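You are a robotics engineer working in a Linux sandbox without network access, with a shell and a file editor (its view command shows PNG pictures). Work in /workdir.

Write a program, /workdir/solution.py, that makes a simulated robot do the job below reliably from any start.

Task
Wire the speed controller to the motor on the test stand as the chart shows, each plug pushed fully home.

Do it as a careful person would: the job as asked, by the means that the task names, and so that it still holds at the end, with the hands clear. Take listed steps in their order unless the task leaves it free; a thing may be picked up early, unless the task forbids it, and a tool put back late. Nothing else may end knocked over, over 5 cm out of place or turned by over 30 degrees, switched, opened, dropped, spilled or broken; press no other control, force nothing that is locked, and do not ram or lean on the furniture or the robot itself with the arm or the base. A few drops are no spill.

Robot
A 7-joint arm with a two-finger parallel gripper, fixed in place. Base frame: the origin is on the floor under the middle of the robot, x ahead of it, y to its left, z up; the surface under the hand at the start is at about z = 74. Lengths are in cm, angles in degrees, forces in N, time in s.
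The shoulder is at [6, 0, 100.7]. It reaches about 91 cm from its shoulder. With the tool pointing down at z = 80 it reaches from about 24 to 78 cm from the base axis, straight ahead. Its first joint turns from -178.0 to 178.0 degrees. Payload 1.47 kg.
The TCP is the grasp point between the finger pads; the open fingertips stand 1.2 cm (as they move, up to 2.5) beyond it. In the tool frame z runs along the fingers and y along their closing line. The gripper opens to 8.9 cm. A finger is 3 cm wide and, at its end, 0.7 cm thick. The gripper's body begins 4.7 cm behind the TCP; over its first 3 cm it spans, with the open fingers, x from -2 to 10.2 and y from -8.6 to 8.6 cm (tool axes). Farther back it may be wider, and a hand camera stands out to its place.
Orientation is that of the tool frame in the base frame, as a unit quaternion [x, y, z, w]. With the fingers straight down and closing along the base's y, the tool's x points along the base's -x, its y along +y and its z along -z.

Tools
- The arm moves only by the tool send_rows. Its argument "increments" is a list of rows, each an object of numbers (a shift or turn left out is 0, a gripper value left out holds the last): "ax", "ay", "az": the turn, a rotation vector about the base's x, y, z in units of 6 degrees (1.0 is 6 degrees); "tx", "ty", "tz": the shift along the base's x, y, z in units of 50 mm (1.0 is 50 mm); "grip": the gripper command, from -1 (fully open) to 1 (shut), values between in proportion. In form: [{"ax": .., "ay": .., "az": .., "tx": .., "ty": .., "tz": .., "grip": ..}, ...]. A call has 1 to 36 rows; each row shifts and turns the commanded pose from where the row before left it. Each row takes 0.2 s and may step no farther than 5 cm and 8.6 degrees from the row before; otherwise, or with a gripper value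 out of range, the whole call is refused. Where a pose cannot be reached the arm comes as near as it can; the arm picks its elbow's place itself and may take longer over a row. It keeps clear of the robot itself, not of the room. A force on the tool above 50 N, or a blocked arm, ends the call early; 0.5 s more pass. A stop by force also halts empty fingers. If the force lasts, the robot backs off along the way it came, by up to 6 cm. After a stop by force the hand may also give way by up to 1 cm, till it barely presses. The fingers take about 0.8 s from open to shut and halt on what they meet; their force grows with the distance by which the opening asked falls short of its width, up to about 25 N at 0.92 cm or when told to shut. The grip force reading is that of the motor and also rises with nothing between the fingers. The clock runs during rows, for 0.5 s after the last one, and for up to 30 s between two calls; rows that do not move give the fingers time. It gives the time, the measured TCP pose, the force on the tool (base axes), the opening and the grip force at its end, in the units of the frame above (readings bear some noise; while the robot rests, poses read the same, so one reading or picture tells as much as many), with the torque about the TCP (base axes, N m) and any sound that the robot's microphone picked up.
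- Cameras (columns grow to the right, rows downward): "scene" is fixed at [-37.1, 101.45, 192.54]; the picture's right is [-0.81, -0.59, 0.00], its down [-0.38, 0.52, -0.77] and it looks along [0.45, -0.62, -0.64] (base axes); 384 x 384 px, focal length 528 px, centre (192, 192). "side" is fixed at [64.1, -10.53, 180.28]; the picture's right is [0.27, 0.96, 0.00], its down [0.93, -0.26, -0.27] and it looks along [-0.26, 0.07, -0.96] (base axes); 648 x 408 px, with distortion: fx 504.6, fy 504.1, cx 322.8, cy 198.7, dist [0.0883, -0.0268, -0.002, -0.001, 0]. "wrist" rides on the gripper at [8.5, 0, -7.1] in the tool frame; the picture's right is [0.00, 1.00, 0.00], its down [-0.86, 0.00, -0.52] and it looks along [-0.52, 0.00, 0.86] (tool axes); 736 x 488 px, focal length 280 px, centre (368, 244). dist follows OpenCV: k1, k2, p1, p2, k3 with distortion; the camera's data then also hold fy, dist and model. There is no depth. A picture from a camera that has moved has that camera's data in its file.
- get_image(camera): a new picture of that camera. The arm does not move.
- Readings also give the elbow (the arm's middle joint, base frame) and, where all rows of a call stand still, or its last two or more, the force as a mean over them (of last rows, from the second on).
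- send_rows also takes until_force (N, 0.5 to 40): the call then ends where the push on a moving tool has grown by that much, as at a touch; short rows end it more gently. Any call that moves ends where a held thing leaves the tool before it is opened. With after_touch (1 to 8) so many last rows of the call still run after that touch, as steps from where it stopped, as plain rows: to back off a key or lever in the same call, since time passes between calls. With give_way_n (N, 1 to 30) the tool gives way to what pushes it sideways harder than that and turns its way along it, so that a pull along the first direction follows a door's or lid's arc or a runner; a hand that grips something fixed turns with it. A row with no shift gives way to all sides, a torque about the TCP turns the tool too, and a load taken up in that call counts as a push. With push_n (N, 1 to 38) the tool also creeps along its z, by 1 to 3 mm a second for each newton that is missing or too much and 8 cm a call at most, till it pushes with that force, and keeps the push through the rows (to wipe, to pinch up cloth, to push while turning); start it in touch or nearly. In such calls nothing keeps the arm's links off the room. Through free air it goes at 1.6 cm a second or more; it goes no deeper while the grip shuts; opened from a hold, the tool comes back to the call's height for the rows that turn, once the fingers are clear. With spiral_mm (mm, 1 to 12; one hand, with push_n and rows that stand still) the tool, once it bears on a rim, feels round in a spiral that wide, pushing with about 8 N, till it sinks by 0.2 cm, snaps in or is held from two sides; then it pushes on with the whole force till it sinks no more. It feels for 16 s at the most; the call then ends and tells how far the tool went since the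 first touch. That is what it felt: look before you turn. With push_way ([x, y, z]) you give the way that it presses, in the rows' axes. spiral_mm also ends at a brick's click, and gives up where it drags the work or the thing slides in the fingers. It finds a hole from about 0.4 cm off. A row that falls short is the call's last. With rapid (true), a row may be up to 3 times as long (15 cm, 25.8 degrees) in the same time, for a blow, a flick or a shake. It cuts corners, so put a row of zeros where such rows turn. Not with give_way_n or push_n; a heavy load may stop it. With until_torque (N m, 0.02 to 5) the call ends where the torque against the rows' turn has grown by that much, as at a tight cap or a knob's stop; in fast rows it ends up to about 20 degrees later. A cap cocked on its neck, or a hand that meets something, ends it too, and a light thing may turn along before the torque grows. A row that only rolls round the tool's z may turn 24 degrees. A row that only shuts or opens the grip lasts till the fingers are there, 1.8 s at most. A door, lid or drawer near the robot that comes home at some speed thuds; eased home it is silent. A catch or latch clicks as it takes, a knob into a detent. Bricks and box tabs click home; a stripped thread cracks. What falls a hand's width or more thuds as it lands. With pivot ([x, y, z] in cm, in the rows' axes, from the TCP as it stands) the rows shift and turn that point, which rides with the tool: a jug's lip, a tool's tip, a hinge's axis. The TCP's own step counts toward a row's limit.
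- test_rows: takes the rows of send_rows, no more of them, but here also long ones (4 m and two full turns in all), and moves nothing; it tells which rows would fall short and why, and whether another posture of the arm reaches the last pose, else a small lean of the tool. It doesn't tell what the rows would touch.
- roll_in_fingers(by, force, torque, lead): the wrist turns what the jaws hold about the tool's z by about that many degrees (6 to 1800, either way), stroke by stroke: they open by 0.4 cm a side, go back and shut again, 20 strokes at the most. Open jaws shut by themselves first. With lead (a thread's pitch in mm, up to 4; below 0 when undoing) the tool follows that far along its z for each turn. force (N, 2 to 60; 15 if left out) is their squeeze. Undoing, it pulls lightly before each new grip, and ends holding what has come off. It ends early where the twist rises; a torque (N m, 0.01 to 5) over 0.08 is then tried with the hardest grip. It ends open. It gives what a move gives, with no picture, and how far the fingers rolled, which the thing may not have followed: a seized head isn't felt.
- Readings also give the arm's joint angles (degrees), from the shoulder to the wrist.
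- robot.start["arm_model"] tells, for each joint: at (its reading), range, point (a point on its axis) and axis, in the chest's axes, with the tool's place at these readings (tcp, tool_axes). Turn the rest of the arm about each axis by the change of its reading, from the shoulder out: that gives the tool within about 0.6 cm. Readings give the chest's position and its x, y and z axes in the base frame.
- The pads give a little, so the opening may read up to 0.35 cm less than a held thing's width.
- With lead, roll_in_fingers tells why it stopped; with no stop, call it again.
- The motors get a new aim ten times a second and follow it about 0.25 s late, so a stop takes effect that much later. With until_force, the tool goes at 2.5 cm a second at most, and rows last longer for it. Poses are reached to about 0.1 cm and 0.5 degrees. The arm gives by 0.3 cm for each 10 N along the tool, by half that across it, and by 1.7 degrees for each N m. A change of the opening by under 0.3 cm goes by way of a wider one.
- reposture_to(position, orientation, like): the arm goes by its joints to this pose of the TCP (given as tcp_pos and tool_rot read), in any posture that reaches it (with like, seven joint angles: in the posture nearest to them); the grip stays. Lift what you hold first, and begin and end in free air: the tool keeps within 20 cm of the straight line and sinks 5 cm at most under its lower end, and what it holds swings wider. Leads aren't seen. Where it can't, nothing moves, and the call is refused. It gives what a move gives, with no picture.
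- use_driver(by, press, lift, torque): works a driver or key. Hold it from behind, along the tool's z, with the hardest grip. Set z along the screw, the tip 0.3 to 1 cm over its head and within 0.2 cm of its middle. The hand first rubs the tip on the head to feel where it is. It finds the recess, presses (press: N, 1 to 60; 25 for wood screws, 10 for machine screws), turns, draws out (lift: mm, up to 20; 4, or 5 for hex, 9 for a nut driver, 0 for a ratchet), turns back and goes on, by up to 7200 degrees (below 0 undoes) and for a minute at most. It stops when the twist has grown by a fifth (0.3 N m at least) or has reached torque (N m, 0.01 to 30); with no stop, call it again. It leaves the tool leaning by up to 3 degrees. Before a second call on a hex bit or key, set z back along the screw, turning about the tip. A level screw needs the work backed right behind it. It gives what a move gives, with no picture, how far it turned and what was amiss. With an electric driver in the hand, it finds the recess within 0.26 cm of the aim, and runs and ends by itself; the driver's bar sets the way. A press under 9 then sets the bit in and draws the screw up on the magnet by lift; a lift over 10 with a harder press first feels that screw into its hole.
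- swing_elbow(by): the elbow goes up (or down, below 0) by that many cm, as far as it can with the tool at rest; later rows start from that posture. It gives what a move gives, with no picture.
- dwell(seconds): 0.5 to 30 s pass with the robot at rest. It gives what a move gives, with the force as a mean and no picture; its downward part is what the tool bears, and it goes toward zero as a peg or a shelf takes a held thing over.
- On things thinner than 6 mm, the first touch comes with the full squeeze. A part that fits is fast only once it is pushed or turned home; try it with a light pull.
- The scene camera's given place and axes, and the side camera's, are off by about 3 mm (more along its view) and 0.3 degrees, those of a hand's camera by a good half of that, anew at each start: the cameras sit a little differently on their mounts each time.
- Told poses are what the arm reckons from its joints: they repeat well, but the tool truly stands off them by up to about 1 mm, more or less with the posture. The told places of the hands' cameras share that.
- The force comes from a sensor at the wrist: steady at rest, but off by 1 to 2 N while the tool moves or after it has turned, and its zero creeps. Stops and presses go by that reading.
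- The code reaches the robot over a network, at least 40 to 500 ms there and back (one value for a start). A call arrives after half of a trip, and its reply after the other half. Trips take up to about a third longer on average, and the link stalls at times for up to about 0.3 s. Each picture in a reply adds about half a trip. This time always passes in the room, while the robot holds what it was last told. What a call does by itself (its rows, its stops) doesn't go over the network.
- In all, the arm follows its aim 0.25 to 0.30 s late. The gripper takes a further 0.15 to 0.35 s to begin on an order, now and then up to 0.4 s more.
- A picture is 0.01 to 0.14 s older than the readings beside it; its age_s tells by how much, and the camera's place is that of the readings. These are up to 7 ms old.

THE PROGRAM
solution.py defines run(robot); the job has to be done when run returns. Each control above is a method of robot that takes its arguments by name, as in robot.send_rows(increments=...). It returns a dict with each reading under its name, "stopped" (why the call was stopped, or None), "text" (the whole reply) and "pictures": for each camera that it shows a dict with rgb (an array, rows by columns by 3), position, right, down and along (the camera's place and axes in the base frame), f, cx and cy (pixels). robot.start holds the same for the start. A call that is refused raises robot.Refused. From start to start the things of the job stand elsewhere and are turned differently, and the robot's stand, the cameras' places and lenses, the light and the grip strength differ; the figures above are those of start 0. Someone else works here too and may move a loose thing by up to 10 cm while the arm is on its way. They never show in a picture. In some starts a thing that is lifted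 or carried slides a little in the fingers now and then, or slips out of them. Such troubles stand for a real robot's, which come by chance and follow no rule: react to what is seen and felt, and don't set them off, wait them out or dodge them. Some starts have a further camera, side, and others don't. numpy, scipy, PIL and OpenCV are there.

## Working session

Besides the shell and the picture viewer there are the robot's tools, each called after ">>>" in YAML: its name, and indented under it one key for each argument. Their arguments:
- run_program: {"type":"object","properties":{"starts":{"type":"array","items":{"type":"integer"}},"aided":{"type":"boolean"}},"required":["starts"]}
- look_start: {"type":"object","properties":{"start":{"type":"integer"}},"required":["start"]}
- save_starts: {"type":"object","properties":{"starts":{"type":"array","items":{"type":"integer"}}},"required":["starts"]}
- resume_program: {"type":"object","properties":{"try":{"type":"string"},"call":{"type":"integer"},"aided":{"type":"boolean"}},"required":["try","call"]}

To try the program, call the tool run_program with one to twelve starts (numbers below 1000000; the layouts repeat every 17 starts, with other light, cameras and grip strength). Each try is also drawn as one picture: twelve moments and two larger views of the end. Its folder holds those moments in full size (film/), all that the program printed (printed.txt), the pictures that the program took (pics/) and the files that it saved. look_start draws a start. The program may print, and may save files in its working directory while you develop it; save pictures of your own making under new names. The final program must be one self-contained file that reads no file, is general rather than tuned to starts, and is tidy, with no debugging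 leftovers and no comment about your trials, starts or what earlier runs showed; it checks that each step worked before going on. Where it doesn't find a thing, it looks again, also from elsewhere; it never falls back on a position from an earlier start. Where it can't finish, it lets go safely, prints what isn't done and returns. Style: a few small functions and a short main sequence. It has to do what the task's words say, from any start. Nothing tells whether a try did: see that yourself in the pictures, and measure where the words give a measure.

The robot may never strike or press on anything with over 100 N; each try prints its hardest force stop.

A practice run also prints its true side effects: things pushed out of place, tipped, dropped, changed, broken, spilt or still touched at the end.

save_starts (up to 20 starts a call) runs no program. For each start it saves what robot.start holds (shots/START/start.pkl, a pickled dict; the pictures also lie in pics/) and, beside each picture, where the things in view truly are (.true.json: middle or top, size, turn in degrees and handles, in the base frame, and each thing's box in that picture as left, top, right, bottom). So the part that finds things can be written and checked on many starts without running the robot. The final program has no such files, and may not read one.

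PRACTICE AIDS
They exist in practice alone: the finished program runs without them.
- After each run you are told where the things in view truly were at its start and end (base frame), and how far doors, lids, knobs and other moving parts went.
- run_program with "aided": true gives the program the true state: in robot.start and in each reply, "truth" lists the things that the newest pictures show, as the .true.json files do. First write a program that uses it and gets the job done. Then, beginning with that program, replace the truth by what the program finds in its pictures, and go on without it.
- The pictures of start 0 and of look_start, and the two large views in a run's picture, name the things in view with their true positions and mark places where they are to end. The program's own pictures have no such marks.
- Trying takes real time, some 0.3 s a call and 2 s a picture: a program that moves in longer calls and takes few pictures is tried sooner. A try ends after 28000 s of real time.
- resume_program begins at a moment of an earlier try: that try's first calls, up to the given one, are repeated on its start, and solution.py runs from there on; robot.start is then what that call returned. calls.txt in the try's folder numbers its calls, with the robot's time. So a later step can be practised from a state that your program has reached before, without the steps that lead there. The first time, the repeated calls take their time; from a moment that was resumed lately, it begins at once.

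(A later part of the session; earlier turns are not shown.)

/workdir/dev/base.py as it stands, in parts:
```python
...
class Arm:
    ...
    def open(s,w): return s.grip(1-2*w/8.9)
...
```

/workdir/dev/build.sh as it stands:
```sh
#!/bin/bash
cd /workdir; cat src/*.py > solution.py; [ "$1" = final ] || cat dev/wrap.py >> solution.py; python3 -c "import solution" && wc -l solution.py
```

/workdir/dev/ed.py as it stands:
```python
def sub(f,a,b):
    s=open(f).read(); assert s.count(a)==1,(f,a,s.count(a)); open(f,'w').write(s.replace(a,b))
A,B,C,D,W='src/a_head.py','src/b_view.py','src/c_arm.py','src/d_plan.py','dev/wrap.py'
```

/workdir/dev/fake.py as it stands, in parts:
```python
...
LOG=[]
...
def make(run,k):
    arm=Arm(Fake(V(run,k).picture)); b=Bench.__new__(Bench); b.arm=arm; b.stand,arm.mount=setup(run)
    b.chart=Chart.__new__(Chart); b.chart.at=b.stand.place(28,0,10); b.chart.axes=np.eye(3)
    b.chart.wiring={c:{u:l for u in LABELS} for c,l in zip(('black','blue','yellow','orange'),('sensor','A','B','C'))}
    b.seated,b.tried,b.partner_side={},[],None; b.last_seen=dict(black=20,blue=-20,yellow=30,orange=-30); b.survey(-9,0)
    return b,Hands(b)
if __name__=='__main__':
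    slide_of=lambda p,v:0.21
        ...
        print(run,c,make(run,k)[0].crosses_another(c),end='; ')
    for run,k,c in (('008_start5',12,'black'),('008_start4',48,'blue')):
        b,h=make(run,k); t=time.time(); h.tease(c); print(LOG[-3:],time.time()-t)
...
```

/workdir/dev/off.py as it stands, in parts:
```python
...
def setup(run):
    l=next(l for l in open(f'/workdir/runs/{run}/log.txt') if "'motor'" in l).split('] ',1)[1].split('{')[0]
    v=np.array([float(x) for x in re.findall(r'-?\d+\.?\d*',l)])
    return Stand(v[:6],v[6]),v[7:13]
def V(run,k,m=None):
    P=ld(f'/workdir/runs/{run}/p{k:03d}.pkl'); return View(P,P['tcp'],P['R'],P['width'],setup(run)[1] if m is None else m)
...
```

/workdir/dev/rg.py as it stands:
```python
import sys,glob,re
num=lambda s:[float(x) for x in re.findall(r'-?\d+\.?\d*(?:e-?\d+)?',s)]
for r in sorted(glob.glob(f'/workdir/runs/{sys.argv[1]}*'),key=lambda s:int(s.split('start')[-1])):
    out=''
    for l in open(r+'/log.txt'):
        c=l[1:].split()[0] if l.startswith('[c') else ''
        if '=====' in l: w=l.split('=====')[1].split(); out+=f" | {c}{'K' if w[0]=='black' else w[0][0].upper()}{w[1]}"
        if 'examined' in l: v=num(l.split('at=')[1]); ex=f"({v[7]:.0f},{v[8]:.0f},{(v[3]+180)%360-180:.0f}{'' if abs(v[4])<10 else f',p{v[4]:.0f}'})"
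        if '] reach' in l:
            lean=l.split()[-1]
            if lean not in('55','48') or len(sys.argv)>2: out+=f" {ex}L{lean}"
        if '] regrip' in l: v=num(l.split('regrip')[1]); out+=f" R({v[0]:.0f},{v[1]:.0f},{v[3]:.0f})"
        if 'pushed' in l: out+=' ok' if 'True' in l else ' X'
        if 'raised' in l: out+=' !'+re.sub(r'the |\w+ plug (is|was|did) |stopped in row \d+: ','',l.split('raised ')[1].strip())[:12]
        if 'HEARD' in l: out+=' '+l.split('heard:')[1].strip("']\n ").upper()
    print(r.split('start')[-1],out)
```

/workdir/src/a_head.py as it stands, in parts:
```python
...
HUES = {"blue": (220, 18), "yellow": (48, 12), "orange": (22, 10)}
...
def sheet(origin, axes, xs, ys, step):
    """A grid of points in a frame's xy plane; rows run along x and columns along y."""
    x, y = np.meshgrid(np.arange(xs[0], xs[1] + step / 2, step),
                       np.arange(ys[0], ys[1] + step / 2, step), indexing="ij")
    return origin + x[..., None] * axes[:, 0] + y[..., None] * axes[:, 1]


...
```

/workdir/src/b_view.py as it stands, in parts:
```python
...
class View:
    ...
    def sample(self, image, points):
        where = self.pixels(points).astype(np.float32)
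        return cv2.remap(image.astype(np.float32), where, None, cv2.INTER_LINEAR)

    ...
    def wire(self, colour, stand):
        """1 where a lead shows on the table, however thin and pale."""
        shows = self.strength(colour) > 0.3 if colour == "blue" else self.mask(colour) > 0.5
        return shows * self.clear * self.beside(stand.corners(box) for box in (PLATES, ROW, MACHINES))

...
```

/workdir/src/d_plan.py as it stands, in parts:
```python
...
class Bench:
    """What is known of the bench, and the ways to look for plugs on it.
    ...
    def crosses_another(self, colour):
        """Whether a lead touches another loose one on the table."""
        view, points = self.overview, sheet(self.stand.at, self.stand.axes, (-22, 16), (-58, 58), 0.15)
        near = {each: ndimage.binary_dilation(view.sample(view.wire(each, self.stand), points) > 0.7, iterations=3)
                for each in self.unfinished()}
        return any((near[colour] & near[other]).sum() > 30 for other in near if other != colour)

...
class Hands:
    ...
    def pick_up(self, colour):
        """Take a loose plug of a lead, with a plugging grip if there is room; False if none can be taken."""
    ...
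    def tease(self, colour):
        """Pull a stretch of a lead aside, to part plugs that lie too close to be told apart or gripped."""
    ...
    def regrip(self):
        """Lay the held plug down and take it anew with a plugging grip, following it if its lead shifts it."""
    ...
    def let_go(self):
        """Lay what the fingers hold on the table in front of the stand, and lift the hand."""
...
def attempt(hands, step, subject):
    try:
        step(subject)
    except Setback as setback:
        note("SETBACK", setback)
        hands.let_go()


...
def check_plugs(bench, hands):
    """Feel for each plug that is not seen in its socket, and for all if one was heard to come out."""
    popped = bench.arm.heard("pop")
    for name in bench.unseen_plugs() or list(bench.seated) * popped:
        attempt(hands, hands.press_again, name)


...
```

View /workdir/v/m.png

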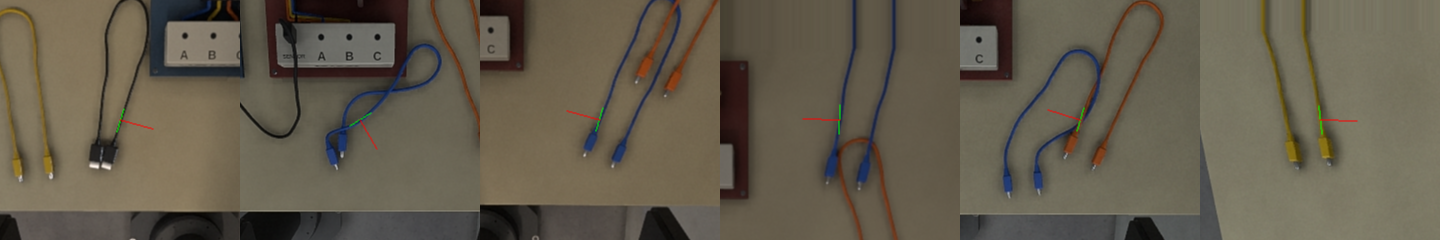

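```bash
cd /workdir && cat > /tmp/t.py <<'E'
exec(open('dev/off.py').read())
ims=[]
for run,k in (('006_start0',8),('006_start14',7),('006_start14',8),('006_start15',7),('008_start13',7),('008_start2',7),('008_start7',7),('008_start9',8)):
    v=V(run,k); st,_=setup(run)
    pts=sheet(st.at,st.axes,(-22,16),(-58,58),0.15)
    im=(v.sample(v.rgb,pts)*.6).astype('u1')
    for c,col in (('black',(255,255,255)),('blue',(0,100,255)),('yellow',(255,255,0)),('orange',(255,60,0))):
        im[v.sample(v.wire(c,st),pts)>.7]=col
    ims.append(im)
cv2.imwrite('v/m.png',np.hstack([np.vstack(ims[:4]),np.vstack(ims[4:])])[...,::-1])
E
python3 /tmp/t.py
```

```text
(no output)
```

View /workdir/v/m.png

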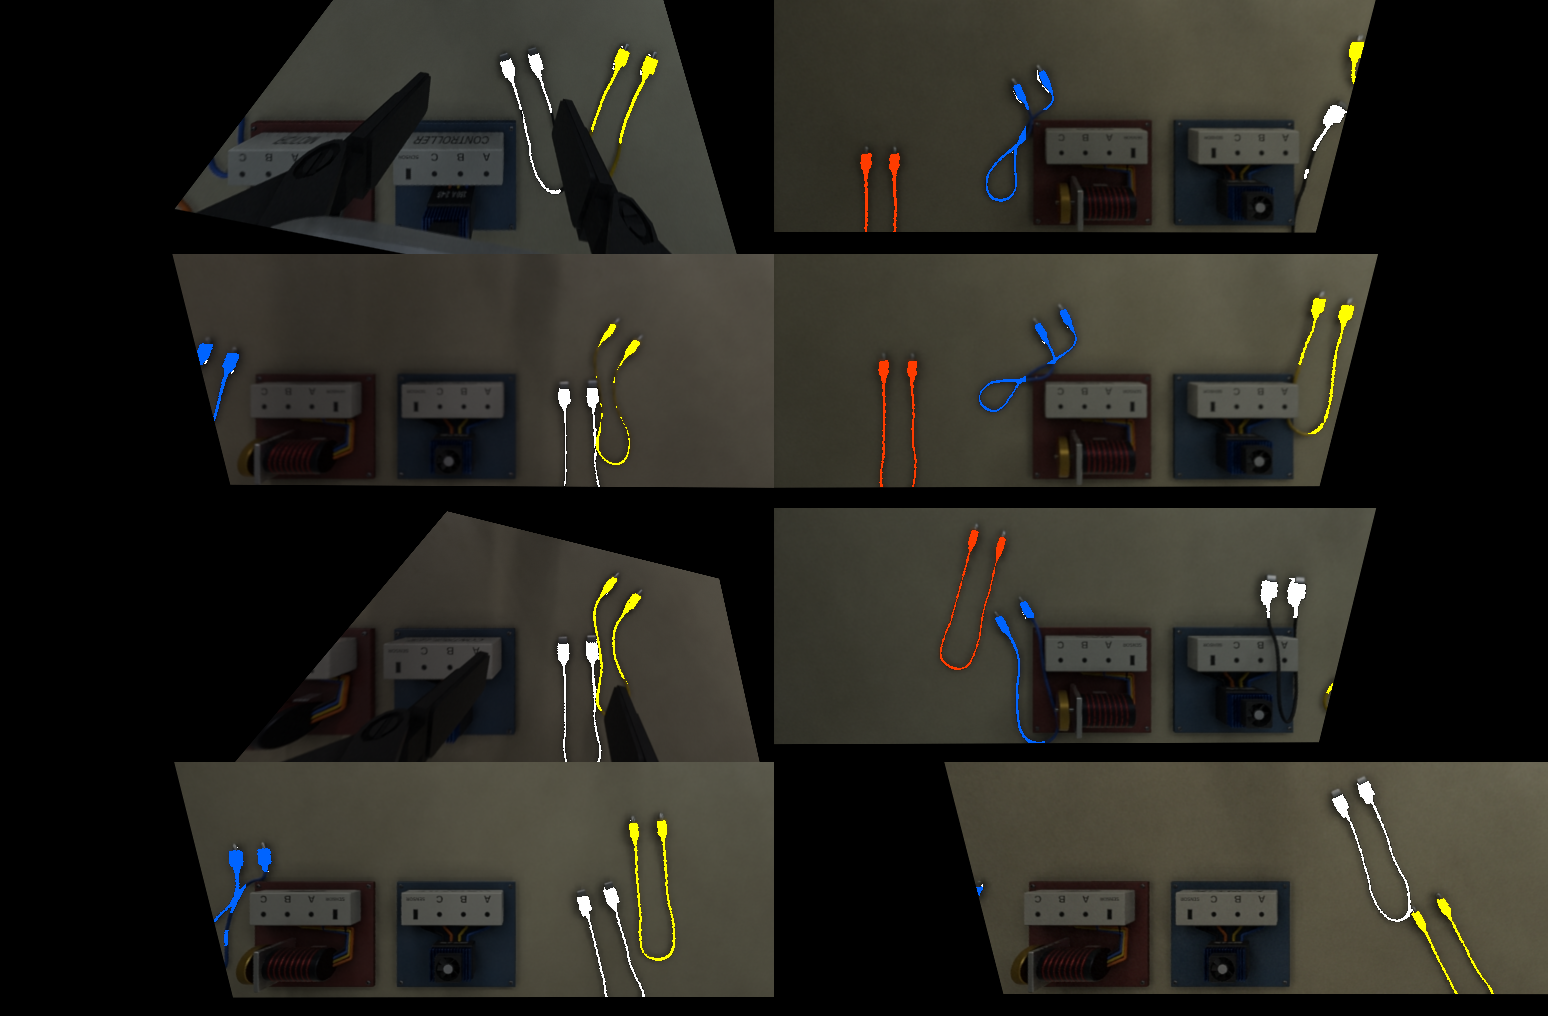

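```bash
cd /workdir && cat > /tmp/e.py <<'E'
exec(open('dev/ed.py').read())
sub(B,'''        return shows * self.clear * self.beside''','''        if colour == "black":
            shows &= ~ndimage.binary_dilation(sum(map(self.mask, HUES)) > 0.5, iterations=5)
        return shows * self.clear * self.beside''')
E
python3 /tmp/e.py; cat > /tmp/t.py <<'E'
exec(open('dev/fake.py').read().split("if __name__")[0])
for run in sorted(glob.glob('runs/00[8]_*')):
    run=run[5:]
    print(run,[make(run,k)[0].crosses_another(c) for k,c in ((7,'blue'),(8,'black'))],end='; ')
slide_of=lambda p,v:0.21
Bench.examine=lambda s,g:(replace(g,match=.9),[s.overview])
for c in ('blue','black'):
    b,h=make('008_start4',7 if c=='blue' else 8); LOG.clear()
    for _ in range(2): attempt(h,h.connect,c)
    print(b.seated.keys())
    check_plugs(b,h); attempt(h,h.unplug,list(b.seated)[0]); h.let_go(); print([l[:30] for l in LOG])
b,h=make('008_start4',7); LOG.clear(); h.pick_up('orange'); attempt(h,lambda _:h.regrip(),0); h.tease('blue'); print([l[:30] for l in LOG])
E
python3 /tmp/t.py
```

```text
008_start0 [False, False]; 008_start1 [False, False]; 008_start10 [False, False]; 008_start11 [True, False]; 008_start12 [False, False]; 008_start13 [False, False]; 008_start2 [False, False]; 008_start3 [True, False]; 008_start4 [True, False]; 008_start5 [True, False]; 008_start7 [False, False]; 008_start9 [False, False]; dict_keys([('motor', 'A'), ('controller', 'A')])
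['===== blue 2', 'guesses [(array([ -7.73, -18.1', 'room 0.99759614', 'reach -187.7418217204704 0', 'crosses True', 'regrip [-16.   -12.     0.55] ', 'caged 0.21', 'shut 1.1 0.15000000000000568', 'in hand 1.3492706909468613 0.2', 'shut 1.1 0.15000000000000568', 'in hand 1.349270690946861 0.21', 'shut 1.1 0.15000000000000568', 'in hand 1.349270690946861 0.21', 'shut 1.1 0.15000000000000568', 'in hand 1.349270690946861 0.21', 'in hand 1.5592706909468597 0.2', 'in hand 1.5592706909468597 0.2', 'heading -180.0 29.221908023002', 'rim [ 0.   0.  -1.2]', 'sank 1.5', "pushed ('motor', 'A') [ 0.   0", '===== blue 1', 'guesses [(array([ -7.73, -18.1', 'room 0.99759614', 'reach -187.7418217204704 0', 'crosses False', 'regrip [-16.    -8.     0.55] ', 'caged 0.21', 'shut 1.1 0.15000000000000568', 'in hand 1.3492706909468661 0.2', 'shut 1.1 0.15000000000000568', 'in hand 1.3492706909468661 0.2', 'shut 1.1 0.15000000000000568', 'in hand 1.3492706909468661 0.2', 'shut 1.1 0.15000000000000568', 'in hand 1.3492706909468661 0.2', 'in hand 1.559270690946867 0.21', 'in hand 1.559270690946867 0.21', 'heading -165.0 18.958818469231', 'rim [ 0.   0.  -1.2]', 'sank 1.5', "pushed ('controller', 'A') [ 0", "standing ('motor', 'A') 0.0", "standing ('controller', 'A') 0", "standing ('motor', 'A') 0.0", "standing ('controller', 'A') 0", "standing ('motor', 'A') 0.0", "standing ('controller', 'A') 0", "standing ('motor', 'A') 0.0", "standing ('controller', 'A') 0", "pressed again ('motor', 'A') [", "pressed again ('controller', '", 'regrip [-16.     6.     0.55] ']
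dict_keys([('motor', 'sensor'), ('controller', 'sensor')])
['===== black 2', 'guesses [(array([-0.25, 23.34]', 'room 1.0', 'reach 174.4884456006458 0', 'crosses False', 'regrip [-7.   30.    0.85] 165', 'caged 0.21', 'shut 1.1 0.15000000000000568', 'in hand 1.3492706909468606 0.2', 'shut 1.1 0.15000000000000568', 'in hand 1.3492706909468606 0.2', 'shut 1.1 0.15000000000000568', 'in hand 1.3492706909468606 0.2', 'shut 1.1 0.15000000000000568', 'in hand 1.3492706909468606 0.2', 'in hand 1.559270690946858 0.21', 'in hand 1.559270690946858 0.21', 'heading 175.0 26.4034515854752', 'rim [ 0.   0.  -1.2]', 'sank 1.5', "pushed ('motor', 'sensor') [ 0", '===== black 1', 'guesses [(array([-0.25, 23.34]', 'room 1.0', 'reach 174.4884456006458 0', 'crosses False', 'regrip [-13.     8.     0.85] ', 'caged 0.21', 'shut 1.1 0.15000000000000568', 'in hand 1.3492706909468584 0.2', 'shut 1.1 0.15000000000000568', 'in hand 1.349270690946858 0.21', 'shut 1.1 0.15000000000000568', 'in hand 1.349270690946858 0.21', 'shut 1.1 0.15000000000000568', 'in hand 1.349270690946858 0.21', 'in hand 1.5592706909468557 0.2', 'in hand 1.5592706909468557 0.2', 'heading 175.0 20.5830187028416', 'rim [ 0.   0.  -1.2]', 'sank 1.5', "pushed ('controller', 'sensor'", "standing ('motor', 'sensor') 0", "standing ('controller', 'senso", "standing ('motor', 'sensor') 0", "standing ('controller', 'senso", "standing ('motor', 'sensor') 0", "standing ('controller', 'senso", "standing ('motor', 'sensor') 0", "standing ('controller', 'senso", "pressed again ('motor', 'senso", "pressed again ('controller', '", 'regrip [-16.    14.     0.85] ']
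['guesses [(array([-12.19, -30.0', 'room 0.99422324', 'reach -150.12464492982713 55', 'shut 1.1 0.45000000000000284', 'in hand 1.3492706909468546 0.2', 'shut 1.1 0.15000000000000568', 'in hand 1.3492706909468584 0.2', 'shut 1.1 0.15000000000000568', 'in hand 1.3492706909468584 0.2', 'shut 1.1 0.15000000000000568', 'in hand 1.3492706909468584 0.2', 'regrip [-14.   -26.     0.55] ', 'caged 0.21', 'shut 1.1 0.15000000000000568', 'in hand 1.349270690946866 0.21', 'shut 1.1 0.15000000000000568', 'in hand 1.3492706909468624 0.2', 'shut 1.1 0.15000000000000568', 'in hand 1.3492706909468624 0.2', 'shut 1.1 0.15000000000000568', 'in hand 1.3492706909468632 0.2', 'guesses [(array([ -7.73, -18.1', 'tease [ -7.74 -18.05   0.55] 1', 'reach -15.000000000000014 0']
```

```bash
cd /workdir && dev/build.sh
```

```text
1322 solution.py
```

>>> run_program:
  starts: [17,18,20,21,22,23,24,25,28,31,32,33]
  aided: true

```text
start 17: the program ran to its end; ended at 1484 s after 652 calls; force stops 0; side effects: rig black lead esc on the floor; rig black lead motor on the floor; picture: runs/013_start17/film.png
truly, at the start (base frame, cm): motor lead middle [41.4, -27.1, 74.3]; bullet plug middle [29.6, -24.8, 74.5], turned -91.0 degrees; bullet plug middle [29.5, -29.0, 74.5], turned -91.0 degrees; motor lead middle [43.6, 29.4, 74.3]; bullet plug middle [33.1, 35.5, 74.5], turned -112.0 degrees; bullet plug middle [31.9, 31.4, 74.5], turned -112.0 degrees; motor lead middle [54.1, -36.4, 74.3]; bullet plug middle [43.2, -41.4, 74.5], turned -55.0 degrees; bullet plug middle [45.6, -44.8, 74.5], turned -55.0 degrees; sensor lead middle [44.3, 19.8, 74.3]; sensor plug middle [32.6, 18.6, 74.5], turned -74.0 degrees; sensor plug middle [33.5, 14.5, 74.5], turned -72.0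 degrees; wiring chart middle [71.3, -15.7, 87.3], turned -90.0 degrees
truly, at the end (base frame, cm): motor lead middle [48.1, -2.4, 79.6]; bullet plug middle [46.1, -12.4, 77.7], turned -90.0 degrees; bullet plug middle [46.1, 12.0, 77.7], turned 30.0 degrees; motor lead middle [46.5, -1.5, 80.5]; bullet plug middle [46.1, -15.6, 77.7], turned 165.0 degrees; bullet plug middle [46.1, 8.7, 77.7], turned -90.0 degrees; motor lead middle [46.6, -6.8, 84.9]; bullet plug middle [46.1, -18.9, 77.7], turned -90.0 degrees; bullet plug middle [46.1, 5.3, 77.7], turned 15.0 degrees; sensor lead middle [20.0, -3.7, 5.6]; sensor plug middle [26.2, 2.3, 2.0], turned -149.0 degrees; sensor plug middle [30.8, 0.1, 1.0], turned -67.0 degrees; wiring chart middle [71.3, -15.7, 87.3], turned -90.0 degrees
6 seated
pics 102 setbacks 1

start 18: the program ran to its end; ended at 1581 s after 666 calls; force stops 0; side effects: none; picture: runs/013_start18/film.png
truly, at the start (base frame, cm): motor lead middle [43.3, -17.8, 76.9]; bullet plug middle [32.3, -17.3, 74.5], turned -81.0 degrees; bullet plug middle [33.0, -21.5, 74.6], turned -81.0 degrees; motor lead middle [50.7, 34.0, 74.3]; bullet plug middle [41.7, 41.8, 74.5], turned -121.0 degrees; bullet plug middle [39.6, 38.2, 74.5], turned -121.0 degrees; motor lead middle [47.0, -35.8, 74.3]; bullet plug middle [35.1, -35.7, 74.5], turned -80.0 degrees; bullet plug middle [35.8, -39.8, 74.5], turned -80.0 degrees; sensor lead middle [53.7, 18.9, 74.3]; sensor plug middle [43.9, 25.7, 74.5], turned -114.0 degrees; sensor plug middle [42.2, 21.9, 74.5], turned -114.0 degrees
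truly, at the end (base frame, cm): motor lead middle [41.9, -3.1, 82.0]; bullet plug middle [41.1, 11.9, 77.7], turned -150.0 degrees; bullet plug middle [41.1, -12.3, 77.7], turned -90.0 degrees; motor lead middle [39.5, -1.3, 80.7]; bullet plug middle [41.1, -15.6, 77.7], turned 166.0 degrees; bullet plug middle [41.1, 8.7, 77.8], turned -91.0 degrees; motor lead middle [33.7, -5.3, 77.3]; bullet plug middle [22.5, -17.4, 74.8], turned 10.0 degrees; bullet plug middle [41.1, 5.3, 77.8], turned 13.0 degrees; sensor lead middle [39.5, -15.7, 79.5]; sensor plug middle [37.9, -3.4, 75.0], turned 92.0 degrees; sensor plug middle [41.2, -9.1, 77.8], turned -179.0 degrees; wiring chart middle [65.0, -11.3, 87.3], turned -89.0 degrees
6 seated
pics 98 setbacks 3

start 20: the program ran to its end; ended at 1436 s after 618 calls; force stops 0; side effects: none; picture: runs/013_start20/film.png
truly, at the start (base frame, cm): motor lead middle [38.2, -43.3, 74.3]; bullet plug middle [27.8, -37.2, 74.5], turned -84.0 degrees; bullet plug middle [28.3, -41.4, 74.5], turned -84.0 degrees; motor lead middle [56.8, 28.5, 74.3]; bullet plug middle [44.8, 29.4, 74.5], turned -84.0 degrees; bullet plug middle [45.3, 25.2, 74.5], turned -84.0 degrees; motor lead middle [43.4, -51.8, 74.3]; bullet plug middle [33.2, -45.4, 74.6], turned -112.0 degrees; bullet plug middle [31.7, -49.3, 74.5], turned -112.0 degrees; sensor lead middle [41.4, 1.6, 74.3]; sensor plug middle [31.4, 0.2, 74.5], turned -100.0 degrees; sensor plug middle [30.7, -3.9, 74.5], turned -100.0 degrees; wiring chart middle [73.1, -20.5, 87.3], turned -104.0 degrees
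truly, at the end (base frame, cm): motor lead middle [47.9, -14.2, 82.0]; bullet plug middle [46.1, -27.3, 77.7], turned -91.0 degrees; bullet plug middle [46.1, -3.1, 77.8], turned -16.0 degrees; motor lead middle [46.5, -16.0, 81.6]; bullet plug middle [46.1, -30.6, 77.7], turned 165.0 degrees; bullet plug middle [46.1, -6.4, 77.7], turned -105.0 degrees; motor lead middle [46.1, -23.8, 80.3]; bullet plug middle [46.1, -33.9, 77.7], turned -90.0 degrees; bullet plug middle [46.1, -9.7, 77.7], turned 1.0 degrees; sensor lead middle [52.6, -20.6, 82.4]; sensor plug middle [46.1, -24.0, 77.8], turned -179.0 degrees; sensor plug middle [46.1, -13.0, 77.8], turned 179.0 degrees; wiring chart middle [73.1, -20.5, 87.3], turned -104.0 degrees
8 seated
pics 84 setbacks 4

start 21: the program ran to its end; ended at 799 s after 384 calls; force stops 0; side effects: none; picture: runs/013_start21/film.png
truly, at the start (base frame, cm): motor lead middle [44.1, -42.4, 74.6]; bullet plug middle [38.4, -32.5, 74.5], turned -97.0 degrees; bullet plug middle [37.9, -36.7, 74.6], turned -97.0 degrees; motor lead middle [45.0, 24.9, 74.3]; bullet plug middle [33.1, 25.5, 74.5], turned -83.0 degrees; bullet plug middle [33.6, 21.3, 74.5], turned -83.0 degrees; motor lead middle [44.6, -44.8, 74.3]; bullet plug middle [33.4, -48.8, 74.5], turned -60.0 degrees; bullet plug middle [35.4, -52.5, 74.5], turned -60.0 degrees; sensor lead middle [57.4, 5.8, 74.3]; sensor plug middle [45.9, 9.0, 74.5], turned -96.0 degrees; sensor plug middle [45.5, 4.9, 74.5], turned -96.0 degrees; notepad middle [79.5, 23.5, 74.4], turned -4.0 degrees
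truly, at the end (base frame, cm): motor lead middle [43.6, -16.1, 79.5]; bullet plug middle [46.1, -27.3, 77.7], turned -91.0 degrees; bullet plug middle [46.1, -3.1, 77.7], turned -75.0 degrees; motor lead middle [44.5, -15.9, 81.6]; bullet plug middle [46.1, -30.6, 77.9], turned 165.0 degrees; bullet plug middle [46.1, -6.3, 77.7], turned -105.0 degrees; motor lead middle [44.3, -24.0, 80.9]; bullet plug middle [46.1, -33.9, 77.7], turned -90.0 degrees; bullet plug middle [46.1, -9.7, 77.7], turned 0.0 degrees; sensor lead middle [40.7, -18.7, 78.7]; sensor plug middle [46.1, -24.0, 77.8], turned 180.0 degrees; sensor plug middle [46.1, -13.0, 77.8], turned -178.0 degrees; wiring chart middle [76.4, -18.3, 87.3], turned -94.0 degrees
8 seated
pics 59 setbacks 0

start 22: the program ran to its end; ended at 1574 s after 636 calls; force stops 1, the hardest at 50 N; side effects: none; picture: runs/013_start22/film.png
truly, at the start (base frame, cm): motor lead middle [57.5, -32.9, 74.3]; bullet plug middle [47.2, -26.6, 74.5], turned -111.0 degrees; bullet plug middle [45.7, -30.5, 74.5], turned -111.0 degrees; motor lead middle [56.5, 37.5, 74.3]; bullet plug middle [44.6, 38.4, 74.5], turned -85.0 degrees; bullet plug middle [45.0, 34.3, 74.5], turned -85.0 degrees; motor lead middle [66.8, -39.8, 74.4]; bullet plug middle [56.9, -33.0, 74.6], turned -114.0 degrees; bullet plug middle [55.2, -36.9, 74.5], turned -114.0 degrees; sensor lead middle [63.7, 31.3, 74.3]; sensor plug middle [51.8, 32.2, 74.5], turned -84.0 degrees; sensor plug middle [52.2, 28.0, 74.5], turned -84.0 degrees
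truly, at the end (base frame, cm): motor lead middle [61.9, 1.9, 81.7]; bullet plug middle [61.1, -7.3, 77.7], turned -91.0 degrees; bullet plug middle [61.1, 16.9, 77.7], turned 30.0 degrees; motor lead middle [61.2, 4.6, 80.7]; bullet plug middle [61.1, -10.6, 77.7], turned 165.0 degrees; bullet plug middle [61.1, 13.7, 77.7], turned -90.0 degrees; motor lead middle [60.1, -3.7, 81.0]; bullet plug middle [61.1, -13.9, 77.7], turned -90.0 degrees; bullet plug middle [61.1, 10.4, 77.8], turned 15.0 degrees; sensor lead middle [47.0, -5.8, 75.9]; sensor plug middle [61.1, -4.1, 77.8], turned 179.0 degrees; sensor plug middle [34.3, -2.6, 63.3], turned -132.0 degrees; wiring chart middle [91.3, 2.1, 87.3], turned -80.0 degrees
7 seated
pics 89 setbacks 3

start 23: the program ran to its end; ended at 1773 s after 950 calls; force stops 0; side effects: none; picture: runs/013_start23/film.png
truly, at the start (base frame, cm): motor lead middle [41.2, -27.7, 74.4]; bullet plug middle [31.7, -22.5, 74.5], turned -61.0 degrees; bullet plug middle [33.8, -26.2, 74.5], turned -61.0 degrees; motor lead middle [41.8, 30.8, 74.3]; bullet plug middle [30.2, 33.6, 74.5], turned -94.0 degrees; bullet plug middle [29.9, 29.5, 74.5], turned -94.0 degrees; motor lead middle [56.9, -41.2, 74.3]; bullet plug middle [45.5, -44.8, 74.5], turned -62.0 degrees; bullet plug middle [47.4, -48.6, 74.5], turned -62.0 degrees; sensor lead middle [42.5, 15.6, 74.3]; sensor plug middle [31.3, 11.7, 74.5], turned -61.0 degrees; sensor plug middle [33.3, 8.0, 74.5], turned -61.0 degrees; wiring chart middle [73.7, -10.2, 87.3], turned -77.0 degrees
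truly, at the end (base frame, cm): motor lead middle [45.0, -6.6, 81.6]; bullet plug middle [46.1, 6.9, 77.8], turned -75.0 degrees; bullet plug middle [46.1, -17.3, 77.8], turned -92.0 degrees; motor lead middle [44.4, -6.4, 81.6]; bullet plug middle [46.1, -20.6, 77.7], turned 165.0 degrees; bullet plug middle [46.1, 3.7, 77.8], turned -90.0 degrees; motor lead middle [46.5, -11.7, 84.9]; bullet plug middle [46.1, -23.9, 77.7], turned -91.0 degrees; bullet plug middle [46.1, 0.4, 77.8], turned 15.0 degrees; sensor lead middle [40.5, -11.0, 78.5]; sensor plug middle [46.1, -14.0, 77.8], turned 179.0 degrees; sensor plug middle [46.1, -3.0, 77.8], turned 178.0 degrees; wiring chart middle [73.7, -10.2, 87.3], turned -77.0 degrees
8 seated
pics 170 setbacks 2

start 24: the program ran to its end; ended at 945 s after 421 calls; force stops 0; side effects: none; picture: runs/013_start24/film.png
truly, at the start (base frame, cm): motor lead middle [56.0, -32.7, 74.6]; bullet plug middle [43.8, -33.9, 74.6], turned -59.0 degrees; bullet plug middle [46.0, -37.5, 74.5], turned -59.0 degrees; motor lead middle [53.2, 16.6, 74.3]; bullet plug middle [44.6, 24.8, 74.5], turned -123.0 degrees; bullet plug middle [42.3, 21.3, 74.5], turned -123.0 degrees; motor lead middle [45.0, -42.5, 74.3]; bullet plug middle [34.2, -37.4, 74.5], turned -105.0 degrees; bullet plug middle [33.1, -41.4, 74.5], turned -105.0 degrees; sensor lead middle [51.9, 2.8, 76.4]; sensor plug middle [41.1, 6.5, 74.5], turned -94.0 degrees; sensor plug middle [40.8, 2.3, 74.5], turned -94.0 degrees
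truly, at the end (base frame, cm): motor lead middle [48.9, -10.6, 79.3]; bullet plug middle [51.1, -22.3, 77.7], turned -91.0 degrees; bullet plug middle [51.2, 2.0, 77.8], turned 15.0 degrees; motor lead middle [50.1, -10.9, 82.2]; bullet plug middle [51.1, -25.7, 77.8], turned 166.0 degrees; bullet plug middle [51.1, -1.4, 77.7], turned -105.0 degrees; motor lead middle [40.8, -13.6, 77.6]; bullet plug middle [32.5, -23.9, 74.9], turned 53.0 degrees; bullet plug middle [51.0, -4.7, 77.8], turned 0.0 degrees; sensor lead middle [48.0, -14.4, 79.1]; sensor plug middle [51.1, -19.0, 77.8], turned -179.0 degrees; sensor plug middle [51.1, -8.0, 77.8], turned -2.0 degrees
7 seated
pics 63 setbacks 2

start 25: the program ran to its end; ended at 934 s after 420 calls; force stops 1, the hardest at 50 N; side effects: none; picture: runs/013_start25/film.png
truly, at the start (base frame, cm): motor lead middle [54.1, -30.3, 74.3]; bullet plug middle [42.5, -27.2, 74.5], turned -95.0 degrees; bullet plug middle [42.2, -31.4, 74.5], turned -95.0 degrees; motor lead middle [54.0, 37.6, 74.3]; bullet plug middle [44.7, 45.1, 74.5], turned -119.0 degrees; bullet plug middle [42.7, 41.4, 74.5], turned -119.0 degrees; motor lead middle [43.3, -37.7, 74.3]; bullet plug middle [32.5, -32.7, 74.5], turned -105.0 degrees; bullet plug middle [31.4, -36.7, 74.5], turned -105.0 degrees; sensor lead middle [41.3, 30.5, 74.3]; sensor plug middle [29.3, 30.3, 74.5], turned -79.0 degrees; sensor plug middle [30.2, 26.2, 74.5], turned -79.0 degrees
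truly, at the end (base frame, cm): motor lead middle [45.6, 2.2, 80.6]; bullet plug middle [46.1, -7.3, 77.8], turned -90.0 degrees; bullet plug middle [46.1, 16.9, 77.7], turned 30.0 degrees; motor lead middle [44.5, 3.7, 81.0]; bullet plug middle [46.1, -10.6, 77.8], turned 166.0 degrees; bullet plug middle [46.1, 13.6, 77.7], turned -90.0 degrees; motor lead middle [38.4, 0.9, 77.6]; bullet plug middle [25.3, -8.3, 74.8], turned 4.0 degrees; bullet plug middle [46.1, 10.3, 77.8], turned 15.0 degrees; sensor lead middle [43.0, -0.9, 78.3]; sensor plug middle [46.1, -4.0, 77.8], turned 180.0 degrees; sensor plug middle [46.1, 7.0, 77.8], turned 0.0 degrees; wiring chart middle [73.8, -8.6, 87.3], turned -89.0 degrees
7 seated
pics 61 setbacks 2

start 28: the program ran to its end; ended at 922 s after 429 calls; force stops 0; side effects: none; picture: runs/013_start28/film.png
truly, at the start (base frame, cm): motor lead middle [61.6, -47.2, 74.3]; bullet plug middle [50.4, -43.1, 74.5], turned -100.0 degrees; bullet plug middle [49.7, -47.3, 74.6], turned -100.0 degrees; motor lead middle [51.9, 22.6, 74.3]; bullet plug middle [41.7, 28.8, 74.5], turned -111.0 degrees; bullet plug middle [40.2, 24.9, 74.5], turned -111.0 degrees; motor lead middle [46.1, -48.7, 74.3]; bullet plug middle [34.3, -50.7, 74.5], turned -70.0 degrees; bullet plug middle [35.8, -54.6, 74.5], turned -70.0 degrees; sensor lead middle [44.5, 5.8, 74.3]; sensor plug middle [35.1, 5.1, 74.5], turned -110.0 degrees; sensor plug middle [33.7, 1.2, 74.5], turned -110.0 degrees; wiring chart middle [80.4, -16.1, 87.3], turned -91.0 degrees
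truly, at the end (base frame, cm): motor lead middle [51.8, -13.4, 81.8]; bullet plug middle [51.1, -22.3, 77.7], turned -90.0 degrees; bullet plug middle [51.1, 1.9, 77.8], turned 103.0 degrees; motor lead middle [51.0, -10.8, 81.2]; bullet plug middle [51.1, -25.6, 77.7], turned 165.0 degrees; bullet plug middle [51.1, -1.4, 77.7], turned -105.0 degrees; motor lead middle [50.9, -18.8, 80.4]; bullet plug middle [51.1, -29.0, 77.7], turned -89.0 degrees; bullet plug middle [51.1, -4.7, 77.7], turned 0.0 degrees; sensor lead middle [57.5, -15.5, 81.9]; sensor plug middle [51.1, -19.0, 77.8], turned -179.0 degrees; sensor plug middle [51.1, -7.9, 77.8], turned 180.0 degrees; wiring chart middle [80.4, -16.1, 87.3], turned -91.0 degrees
8 seated
pics 66 setbacks 1

start 31: the program ran to its end; ended at 1966 s after 924 calls; force stops 0; side effects: none; picture: runs/013_start31/film.png
truly, at the start (base frame, cm): motor lead middle [49.9, -37.3, 74.3]; bullet plug middle [39.5, -31.2, 74.5], turned -110.0 degrees; bullet plug middle [38.1, -35.2, 74.5], turned -110.0 degrees; motor lead middle [47.1, 24.8, 74.3]; bullet plug middle [37.5, 28.4, 74.5], turned -126.0 degrees; bullet plug middle [35.0, 25.1, 74.5], turned -126.0 degrees; motor lead middle [50.9, -51.4, 74.3]; bullet plug middle [42.7, -42.7, 74.5], turned -126.0 degrees; bullet plug middle [40.2, -46.1, 74.5], turned -126.0 degrees; sensor lead middle [56.4, 20.6, 74.3]; sensor plug middle [44.6, 22.2, 74.5], turned -87.0 degrees; sensor plug middle [44.8, 18.0, 74.5], turned -87.0 degrees; wiring chart middle [74.0, -17.0, 87.3], turned -87.0 degrees
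truly, at the end (base frame, cm): motor lead middle [47.2, -8.0, 82.4]; bullet plug middle [46.1, -17.3, 77.7], turned -89.0 degrees; bullet plug middle [46.1, 7.0, 77.7], turned 15.0 degrees; motor lead middle [45.6, -8.7, 85.2]; bullet plug middle [46.1, -20.7, 77.7], turned -103.0 degrees; bullet plug middle [46.1, 3.6, 77.7], turned -90.0 degrees; motor lead middle [46.1, -11.8, 84.9]; bullet plug middle [46.1, -24.0, 77.7], turned -90.0 degrees; bullet plug middle [46.1, 0.4, 77.7], turned 15.0 degrees; sensor lead middle [36.9, -17.7, 75.0]; sensor plug middle [45.7, -9.6, 75.2], turned 154.0 degrees; sensor plug middle [32.9, -4.9, 74.5], turned -179.0 degrees; wiring chart middle [74.0, -17.0, 87.3], turned -87.0 degrees
6 seated
pics 144 setbacks 3

start 32: the program ran to its end; ended at 1518 s after 703 calls; force stops 0; side effects: none; picture: runs/013_start32/film.png
truly, at the start (base frame, cm): motor lead middle [58.0, -42.4, 74.3]; bullet plug middle [47.7, -36.4, 74.5], turned -87.0 degrees; bullet plug middle [48.0, -40.6, 74.5], turned -87.0 degrees; motor lead middle [55.3, 21.5, 74.3]; bullet plug middle [43.4, 22.4, 74.5], turned -84.0 degrees; bullet plug middle [43.8, 18.3, 74.5], turned -84.0 degrees; motor lead middle [52.1, -58.9, 74.3]; bullet plug middle [40.6, -55.4, 74.5], turned -97.0 degrees; bullet plug middle [40.1, -59.6, 74.5], turned -97.0 degrees; sensor lead middle [65.5, 16.1, 74.3]; sensor plug middle [53.6, 14.9, 74.5], turned -74.0 degrees; sensor plug middle [54.8, 10.9, 74.5], turned -74.0 degrees
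truly, at the end (base frame, cm): motor lead middle [56.8, -15.9, 82.6]; bullet plug middle [56.1, -27.3, 77.7], turned -90.0 degrees; bullet plug middle [56.1, -3.1, 77.7], turned 15.0 degrees; motor lead middle [55.5, -15.8, 81.2]; bullet plug middle [56.1, -30.6, 77.8], turned 166.0 degrees; bullet plug middle [56.1, -6.4, 77.8], turned -104.0 degrees; motor lead middle [55.1, -21.4, 82.7]; bullet plug middle [56.2, -9.6, 77.8], turned 180.0 degrees; bullet plug middle [56.1, -34.0, 77.8], turned 91.0 degrees; sensor lead middle [53.2, -22.3, 78.8]; sensor plug middle [56.1, -24.0, 77.8], turned 179.0 degrees; sensor plug middle [56.1, -13.0, 77.8], turned -180.0 degrees; wiring chart middle [83.4, -15.9, 87.3], turned -94.0 degrees
8 seated
pics 109 setbacks 3

start 33: the program ran to its end; ended at 933 s after 432 calls; force stops 0; side effects: none; picture: runs/013_start33/film.png
truly, at the start (base frame, cm): motor lead middle [52.5, -23.6, 74.3]; bullet plug middle [41.3, -20.6, 74.5], turned -57.0 degrees; bullet plug middle [43.6, -24.1, 74.5], turned -57.0 degrees; motor lead middle [61.6, 35.5, 74.3]; bullet plug middle [51.2, 41.2, 74.5], turned -109.0 degrees; bullet plug middle [49.8, 37.3, 74.5], turned -109.0 degrees; motor lead middle [49.0, -34.4, 74.3]; bullet plug middle [38.3, -39.7, 74.5], turned -54.0 degrees; bullet plug middle [40.7, -43.1, 74.5], turned -54.0 degrees; sensor lead middle [69.0, 28.8, 74.3]; sensor plug middle [57.1, 28.5, 74.5], turned -78.0 degrees; sensor plug middle [58.0, 24.4, 74.5], turned -77.0 degrees; wiring chart middle [82.7, -6.4, 87.3], turned -97.0 degrees
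truly, at the end (base frame, cm): motor lead middle [54.2, -1.6, 79.4]; bullet plug middle [56.1, -12.3, 77.7], turned -91.0 degrees; bullet plug middle [56.1, 11.9, 77.7], turned -60.0 degrees; motor lead middle [55.2, -0.9, 80.7]; bullet plug middle [56.1, -15.7, 77.7], turned 165.0 degrees; bullet plug middle [56.1, 8.6, 77.8], turned -90.0 degrees; motor lead middle [55.8, -8.7, 80.6]; bullet plug middle [56.1, -19.0, 77.7], turned -90.0 degrees; bullet plug middle [56.1, 5.3, 77.7], turned 15.0 degrees; sensor lead middle [52.7, -5.1, 78.2]; sensor plug middle [56.1, -9.0, 77.8], turned 179.0 degrees; sensor plug middle [56.1, 2.0, 77.8], turned -1.0 degrees; wiring chart middle [82.7, -6.4, 87.3], turned -97.0 degrees
8 seated
pics 63 setbacks 2
```

```bash
cd /workdir; cp -r src dev/src_v3; python3 dev/rg.py 013; cat dev/lg.sh dev/mv.sh; grep -h standing runs/013*/log.txt | awk '{print $NF}' | sort -n | head -30 | tr '\n' ' '
```

```text
17  | c34K2 ok | c70K1 POP ok | c159K1 POP ok | c240K1 POP ok | c279K1 POP ok | c318K1 POP ok | c357K1 POP R(-15,-0,105) !not in finge THUD | c411B2 ok | c451B1 ok | c490O2 (-2,-38,-146)L0 R(-6,-40,-135) ok | c533O1 ok | c571Y2 ok | c608Y1 ok
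18  !robot refuse | c31K2 (3,29,156)L0 R(-6,36,150) !not stay whe | c61K2 ok | c102K1 POP ok | c156K1 POP ok | c208K1 POP ok | c263K1 POP ok | c315K1 POP ok | c358B2 (-8,-14,-172)L0 R(-16,-14,-150) !force on too R(-16,-14,-150) | c386B2 (7,-24,-105)L0 R(-12,-26,-120) ok | c435B1 ok | c473O2 (-5,-32,-171)L0 R(-10,-30,-195) ok | c523O1 ok | c561Y2 ok | c598Y1 ok POP !not in finge
20  | c34K2 (-14,19,170)L0 R(-15,24,150) ok | c76K1 ok | c113B2 ok | c151B1 (-15,-21,-143,p13)L0 R(-16,-16,-150) !not stay whe | c180B1 (-15,-15,-164)L0 R(-15,0,120) X !not snap in R(-13,4,105) | c234B1 (-15,5,174)L0 R(-15,-20,-120) R(-15,0,120) X !not snap in R(-15,0,120) | c321B1 X !not snap in R(-13,4,105) | c379B1 ok | c418O2 ok | c456O1 ok | c493Y2 (-0,44,-174)L0 R(-7,42,180) ok | c537Y1 ok
21  | c35K2 (0,28,175)L0 R(-7,30,165) ok | c78K1 ok | c135B2 (-7,-14,172)L0 R(-16,-12,-150) ok | c178B1 (-14,-16,-166)L0 R(-16,-20,-150) ok | c222O2 ok | c260O1 ok | c298Y2 ok | c336Y1 ok
22  | c32K2 (-9,31,-174)L0 R(-9,44,135) ok | c74K1 POP ok | c111K1 POP ok | c150K1 POP ok | c190K1 POP ok | c230K1 POP ok | c270K1 POP ok | c310B2 ok | c347B1 ok | c384Y2 !held thing l !not in finge | c411Y2 ok | c450Y1 ok | c487O2 (-6,-29,157)L0 R(-10,-34,-150) ok !force on too | c533O1 X !not snap in R(-16,-20,-135) | c578O1 ok
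23  | c34K2 ok | c76K1 POP ok | c200K1 POP ok | c333K1 POP R(-15,-0,105) ok | c468K1 POP ok | c589K1 ok | c654B2 (-14,-16,-135)L0 !fingers came | c674B2 (-12,-18,-151)L0 R(-15,-24,-150) ok | c727B1 ok | c765O2 (-0,-36,-153)L0 R(-5,-38,-150) ok | c809O1 ok | c847Y2 ok | c885Y1 ok !arm has no w !robot refuse !robot refuse
24  | c34K2 ok | c71K1 ok | c109B2 (-7,-20,-150)L0 R(-16,-16,-150) ok | c155B1 (-8,-24,-149,p26)L0 R(-16,-18,-150) !not in finge | c187B1 ok | c243O2 ok | c281O1 ok | c318Y2 ok | c355Y1 ok POP !not in finge
25  | c32K2 ok | c69K1 ok | c109B2 (-3,-29,175)L0 R(-9,-28,-180) ok | c152B1 (-6,-32,-119)L0 R(-16,-20,-150) !not stay whe | c182B1 (-13,-19,-164,p18)L0 R(-16,-16,-150) ok | c237O2 ok | c274O1 ok | c313Y2 ok | c351Y1 ok POP !not in finge
28  | c34K2 ok | c70K1 ok | c107B2 (-0,-30,170)L0 R(-10,-28,-165) ok | c149B1 (-5,-30,-103)L0 R(-13,-22,-105) R(-16,-14,-150) !not in finge | c216B1 ok | c269O2 ok | c307O1 ok | c345Y2 ok | c382Y1 ok
31  | c32K2 (-1,31,-177)L0 R(-5,42,150) ok | c73K1 POP ok | c168K1 POP ok | c263K1 POP ok | c344K1 POP ok | c434K1 POP !held thing l !not in finge | c513K2 (-4,-11,-107,p-36)L0 | c558B2 ok | c598B1 (-8,-27,-130,p10)L0 R(-16,-18,-150) !not stay whe | c628B1 (-14,-17,-179,p17)L0 R(-13,-22,-105) ok | c682O2 (-3,-35,144)L0 R(-10,-28,-195) ok | c726O1 ok | c764Y2 ok | c801Y1 ok !arm has no w
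32  | c33K2 (-2,33,-164)L0 R(-8,32,165) ok | c81K1 POP ok | c173K1 POP ok | c272K1 ok | c318B2 (-8,-18,-177)L0 R(-16,-18,-150) ok | c364B1 ok | c406Y2 ok | c443Y1 ok | c480O2 (-15,-37,173)L0 R(-14,-32,-150) !not in finge | c513O2 X !not snap in R(-16,-22,-165) | c558O2 ok | c597O1 X !not snap in R(-16,-20,-135) | c656O1 ok
33  | c35K2 (1,32,-168)L0 R(-5,34,150) !not stay whe | c64K2 (-4,24,-167)L0 R(-10,26,180) !force on too R(-9,30,120) | c103K2 ok | c142K1 ok | c182B2 ok | c219B1 (-13,-20,-145,p23)L0 R(-16,-18,-150) ok | c271O2 ok | c309O1 ok | c346Y2 ok | c384Y1 ok
#!/bin/bash
# usage: lg.sh run [from_call to_call]
awk -v a=${2:-0} -v b=${3:-99999} '{n=substr($1,3)+0; if(n>=a&&n<=b)print}' /workdir/runs/$1/log.txt | grep -v "SETBACK\|] peek\|room 1.0" | sed -E "s/ t[0-9]+\]//; s/^\[//; s/Plug\(colour=//g; s/roll=0(.0)?, //g; s/stopped in row [0-9]+: //; s/the commanded pose.*//; s/[()']//g; s/at=\[[^]]*\]//; s/ +/ /g; s/\[ /[/g; s/,//g; s/(yaw|pitch|match|at)=//g" | cut -c1-${W:-130} | awk '{k=$1; if(k==p){$1="";$2="";printf ";%s",substr($0,2)}else{printf "\n%s",$0}; p=k}'; echo
#!/bin/bash
awk -v a=$2 -v b=$3 '{n=substr($1,2)+0; if(n>=a&&n<=b)print}' /workdir/runs/$1/moves.txt | grep -v " dwell \|every row" | sed -E "s/send_rows//; s/\{\} //; s/[,']//g; s/ t[0-9.]+//; s/ +/ /g; ${Q:-s/ q\[[^]]*\]//}" | cut -c1-${W:-150}
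0.0 0.0 0.0 0.0 0.0 0.0 0.0 0.0 0.0 0.0 0.0 0.0 0.00 0.00 0.03 0.07 0.07 0.14 0.16 0.24 0.28 0.34 0.34 0.39 0.44 0.47 0.55 0.56 0.57 0.57 
```

```bash
cd /workdir && W=150 dev/lg.sh 013_start17 34 165; W=150 dev/lg.sh 013_start22 74 115;  W=150 dev/lg.sh 013_start18 102 156
```

```text
c34 p8 leads {black: 18.07 blue: -21.42 yellow: 38.61 orange: -37.66}; ===== black 2
c37 p9 guesses [[-12.11 18.08] 197 0.87 [-12.91 22.14] 196 0.86 [-10.74 18.42] 201 0.48]
c44 p11 examined black  196.67 -0.02 0.84 [-13.04 22.19 0.5 ]
c45 p11 reach 196.67 55
c52 p11 shut 1.66 0.48
c57 p12 in hand 1.41 -0.02 1.66; crosses False
c60 p13 in hand 1.38 0.07 1.66
c61 p13 heading 90.02 33.25
c65 p13 rim [-0.02 0.03 -0.28]
c66 p13 sank 0.21
c67 p13 pushed motor sensor [0.05 -0.01 -0.93] True
c70 p13 ===== black 1
c74 p14 guesses [[-12.87 2.66] 92 0.59]
c81 p16 examined black  99.18 10.20 roll=90.0 0.50 [-12.87 2.73 1.05]
c86 p17 guesses [[-12.91 3.14] 92 0.65]
c93 p19 examined black  103.04 18.66 roll=90.0 0.45 [-12.83 2.86 1.17]
c98 p20 guesses [[-13.53 2.25] 112 0.86 [-12.86 0.62] 471 0.47]
c105 p22 examined black  273.24 19.70 roll=90.0 0.31 [-12.78 2.08 1.38]
c111 p24 examined black  455.35 35.97 0.44 [-13.11 2.19 0.84]
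c117 p25 guesses [[-13.42 2.18] 113 0.71 [-3.75 -14.84] 411 0.48]
c124 p27 examined black  98.04 18.06 roll=90.0 0.33 [-12.96 2.41 1.11]
c133 p29 examined black  410.21 -52.38 roll=90.0 0.03 [-3.57 -16.13 0.85]
c143 p29 HEARD [heard: pop]
c149 p30 in hand 1.42 0.05 1.66
c150 p30 heading 90.02 33.27
c154 p30 rim [0.04 0. -0.22]
c155 p30 sank 0.23
c156 p30 pushed motor sensor [0.06 -0. -0.91] True
c159 p30 ===== black 1
c163 p31 guesses [[-14.65 3.69] 453 0.54]

c74 p14 ===== black 1
c78 p15 guesses []
c81 p16 guesses []
c84 p17 guesses []
c87 p18 guesses []
c95 p18 HEARD [heard: pop]
c101 p19 in hand 1.46 -0.04 1.69
c102 p19 heading 89.96 48.97
c106 p19 rim [0.03 -0.13 -0.25]
c107 p19 sank 0.25
c108 p19 pushed motor sensor [0.01 -0.22 -1.04] True
c111 p19 ===== black 1
c115 p20 guesses []

c102 p17 ===== black 1
c107 p18 guesses [[-5.3  8.39] 115 0.61 [-3.36 3.27] 289 0.55 [-4.03 5.46] 471 0.49 [-2.89 2.29] 485 0.45]
c115 p20 examined black  111.64 6.95 0.71 [-5.33 8.42 0.64]; room 0.50
c121 p22 examined black  469.77 24.09 roll=90.0 0.54 [-5.04 7.91 0.75]
c130 p24 examined black  476.70 8.04 roll=90.0 0.37 [-3.01 3.47 1.04]
c140 p24 HEARD [heard: pop]
c146 p25 in hand 1.27 -0.14 1.67
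c147 p25 heading 89.97 29.01
c151 p25 rim [-0.02 -0.08 -0.26]
c152 p25 sank 0.25
c153 p25 pushed motor sensor [0.04 -0.04 -1.07] True
c156 p25 ===== black 1
```

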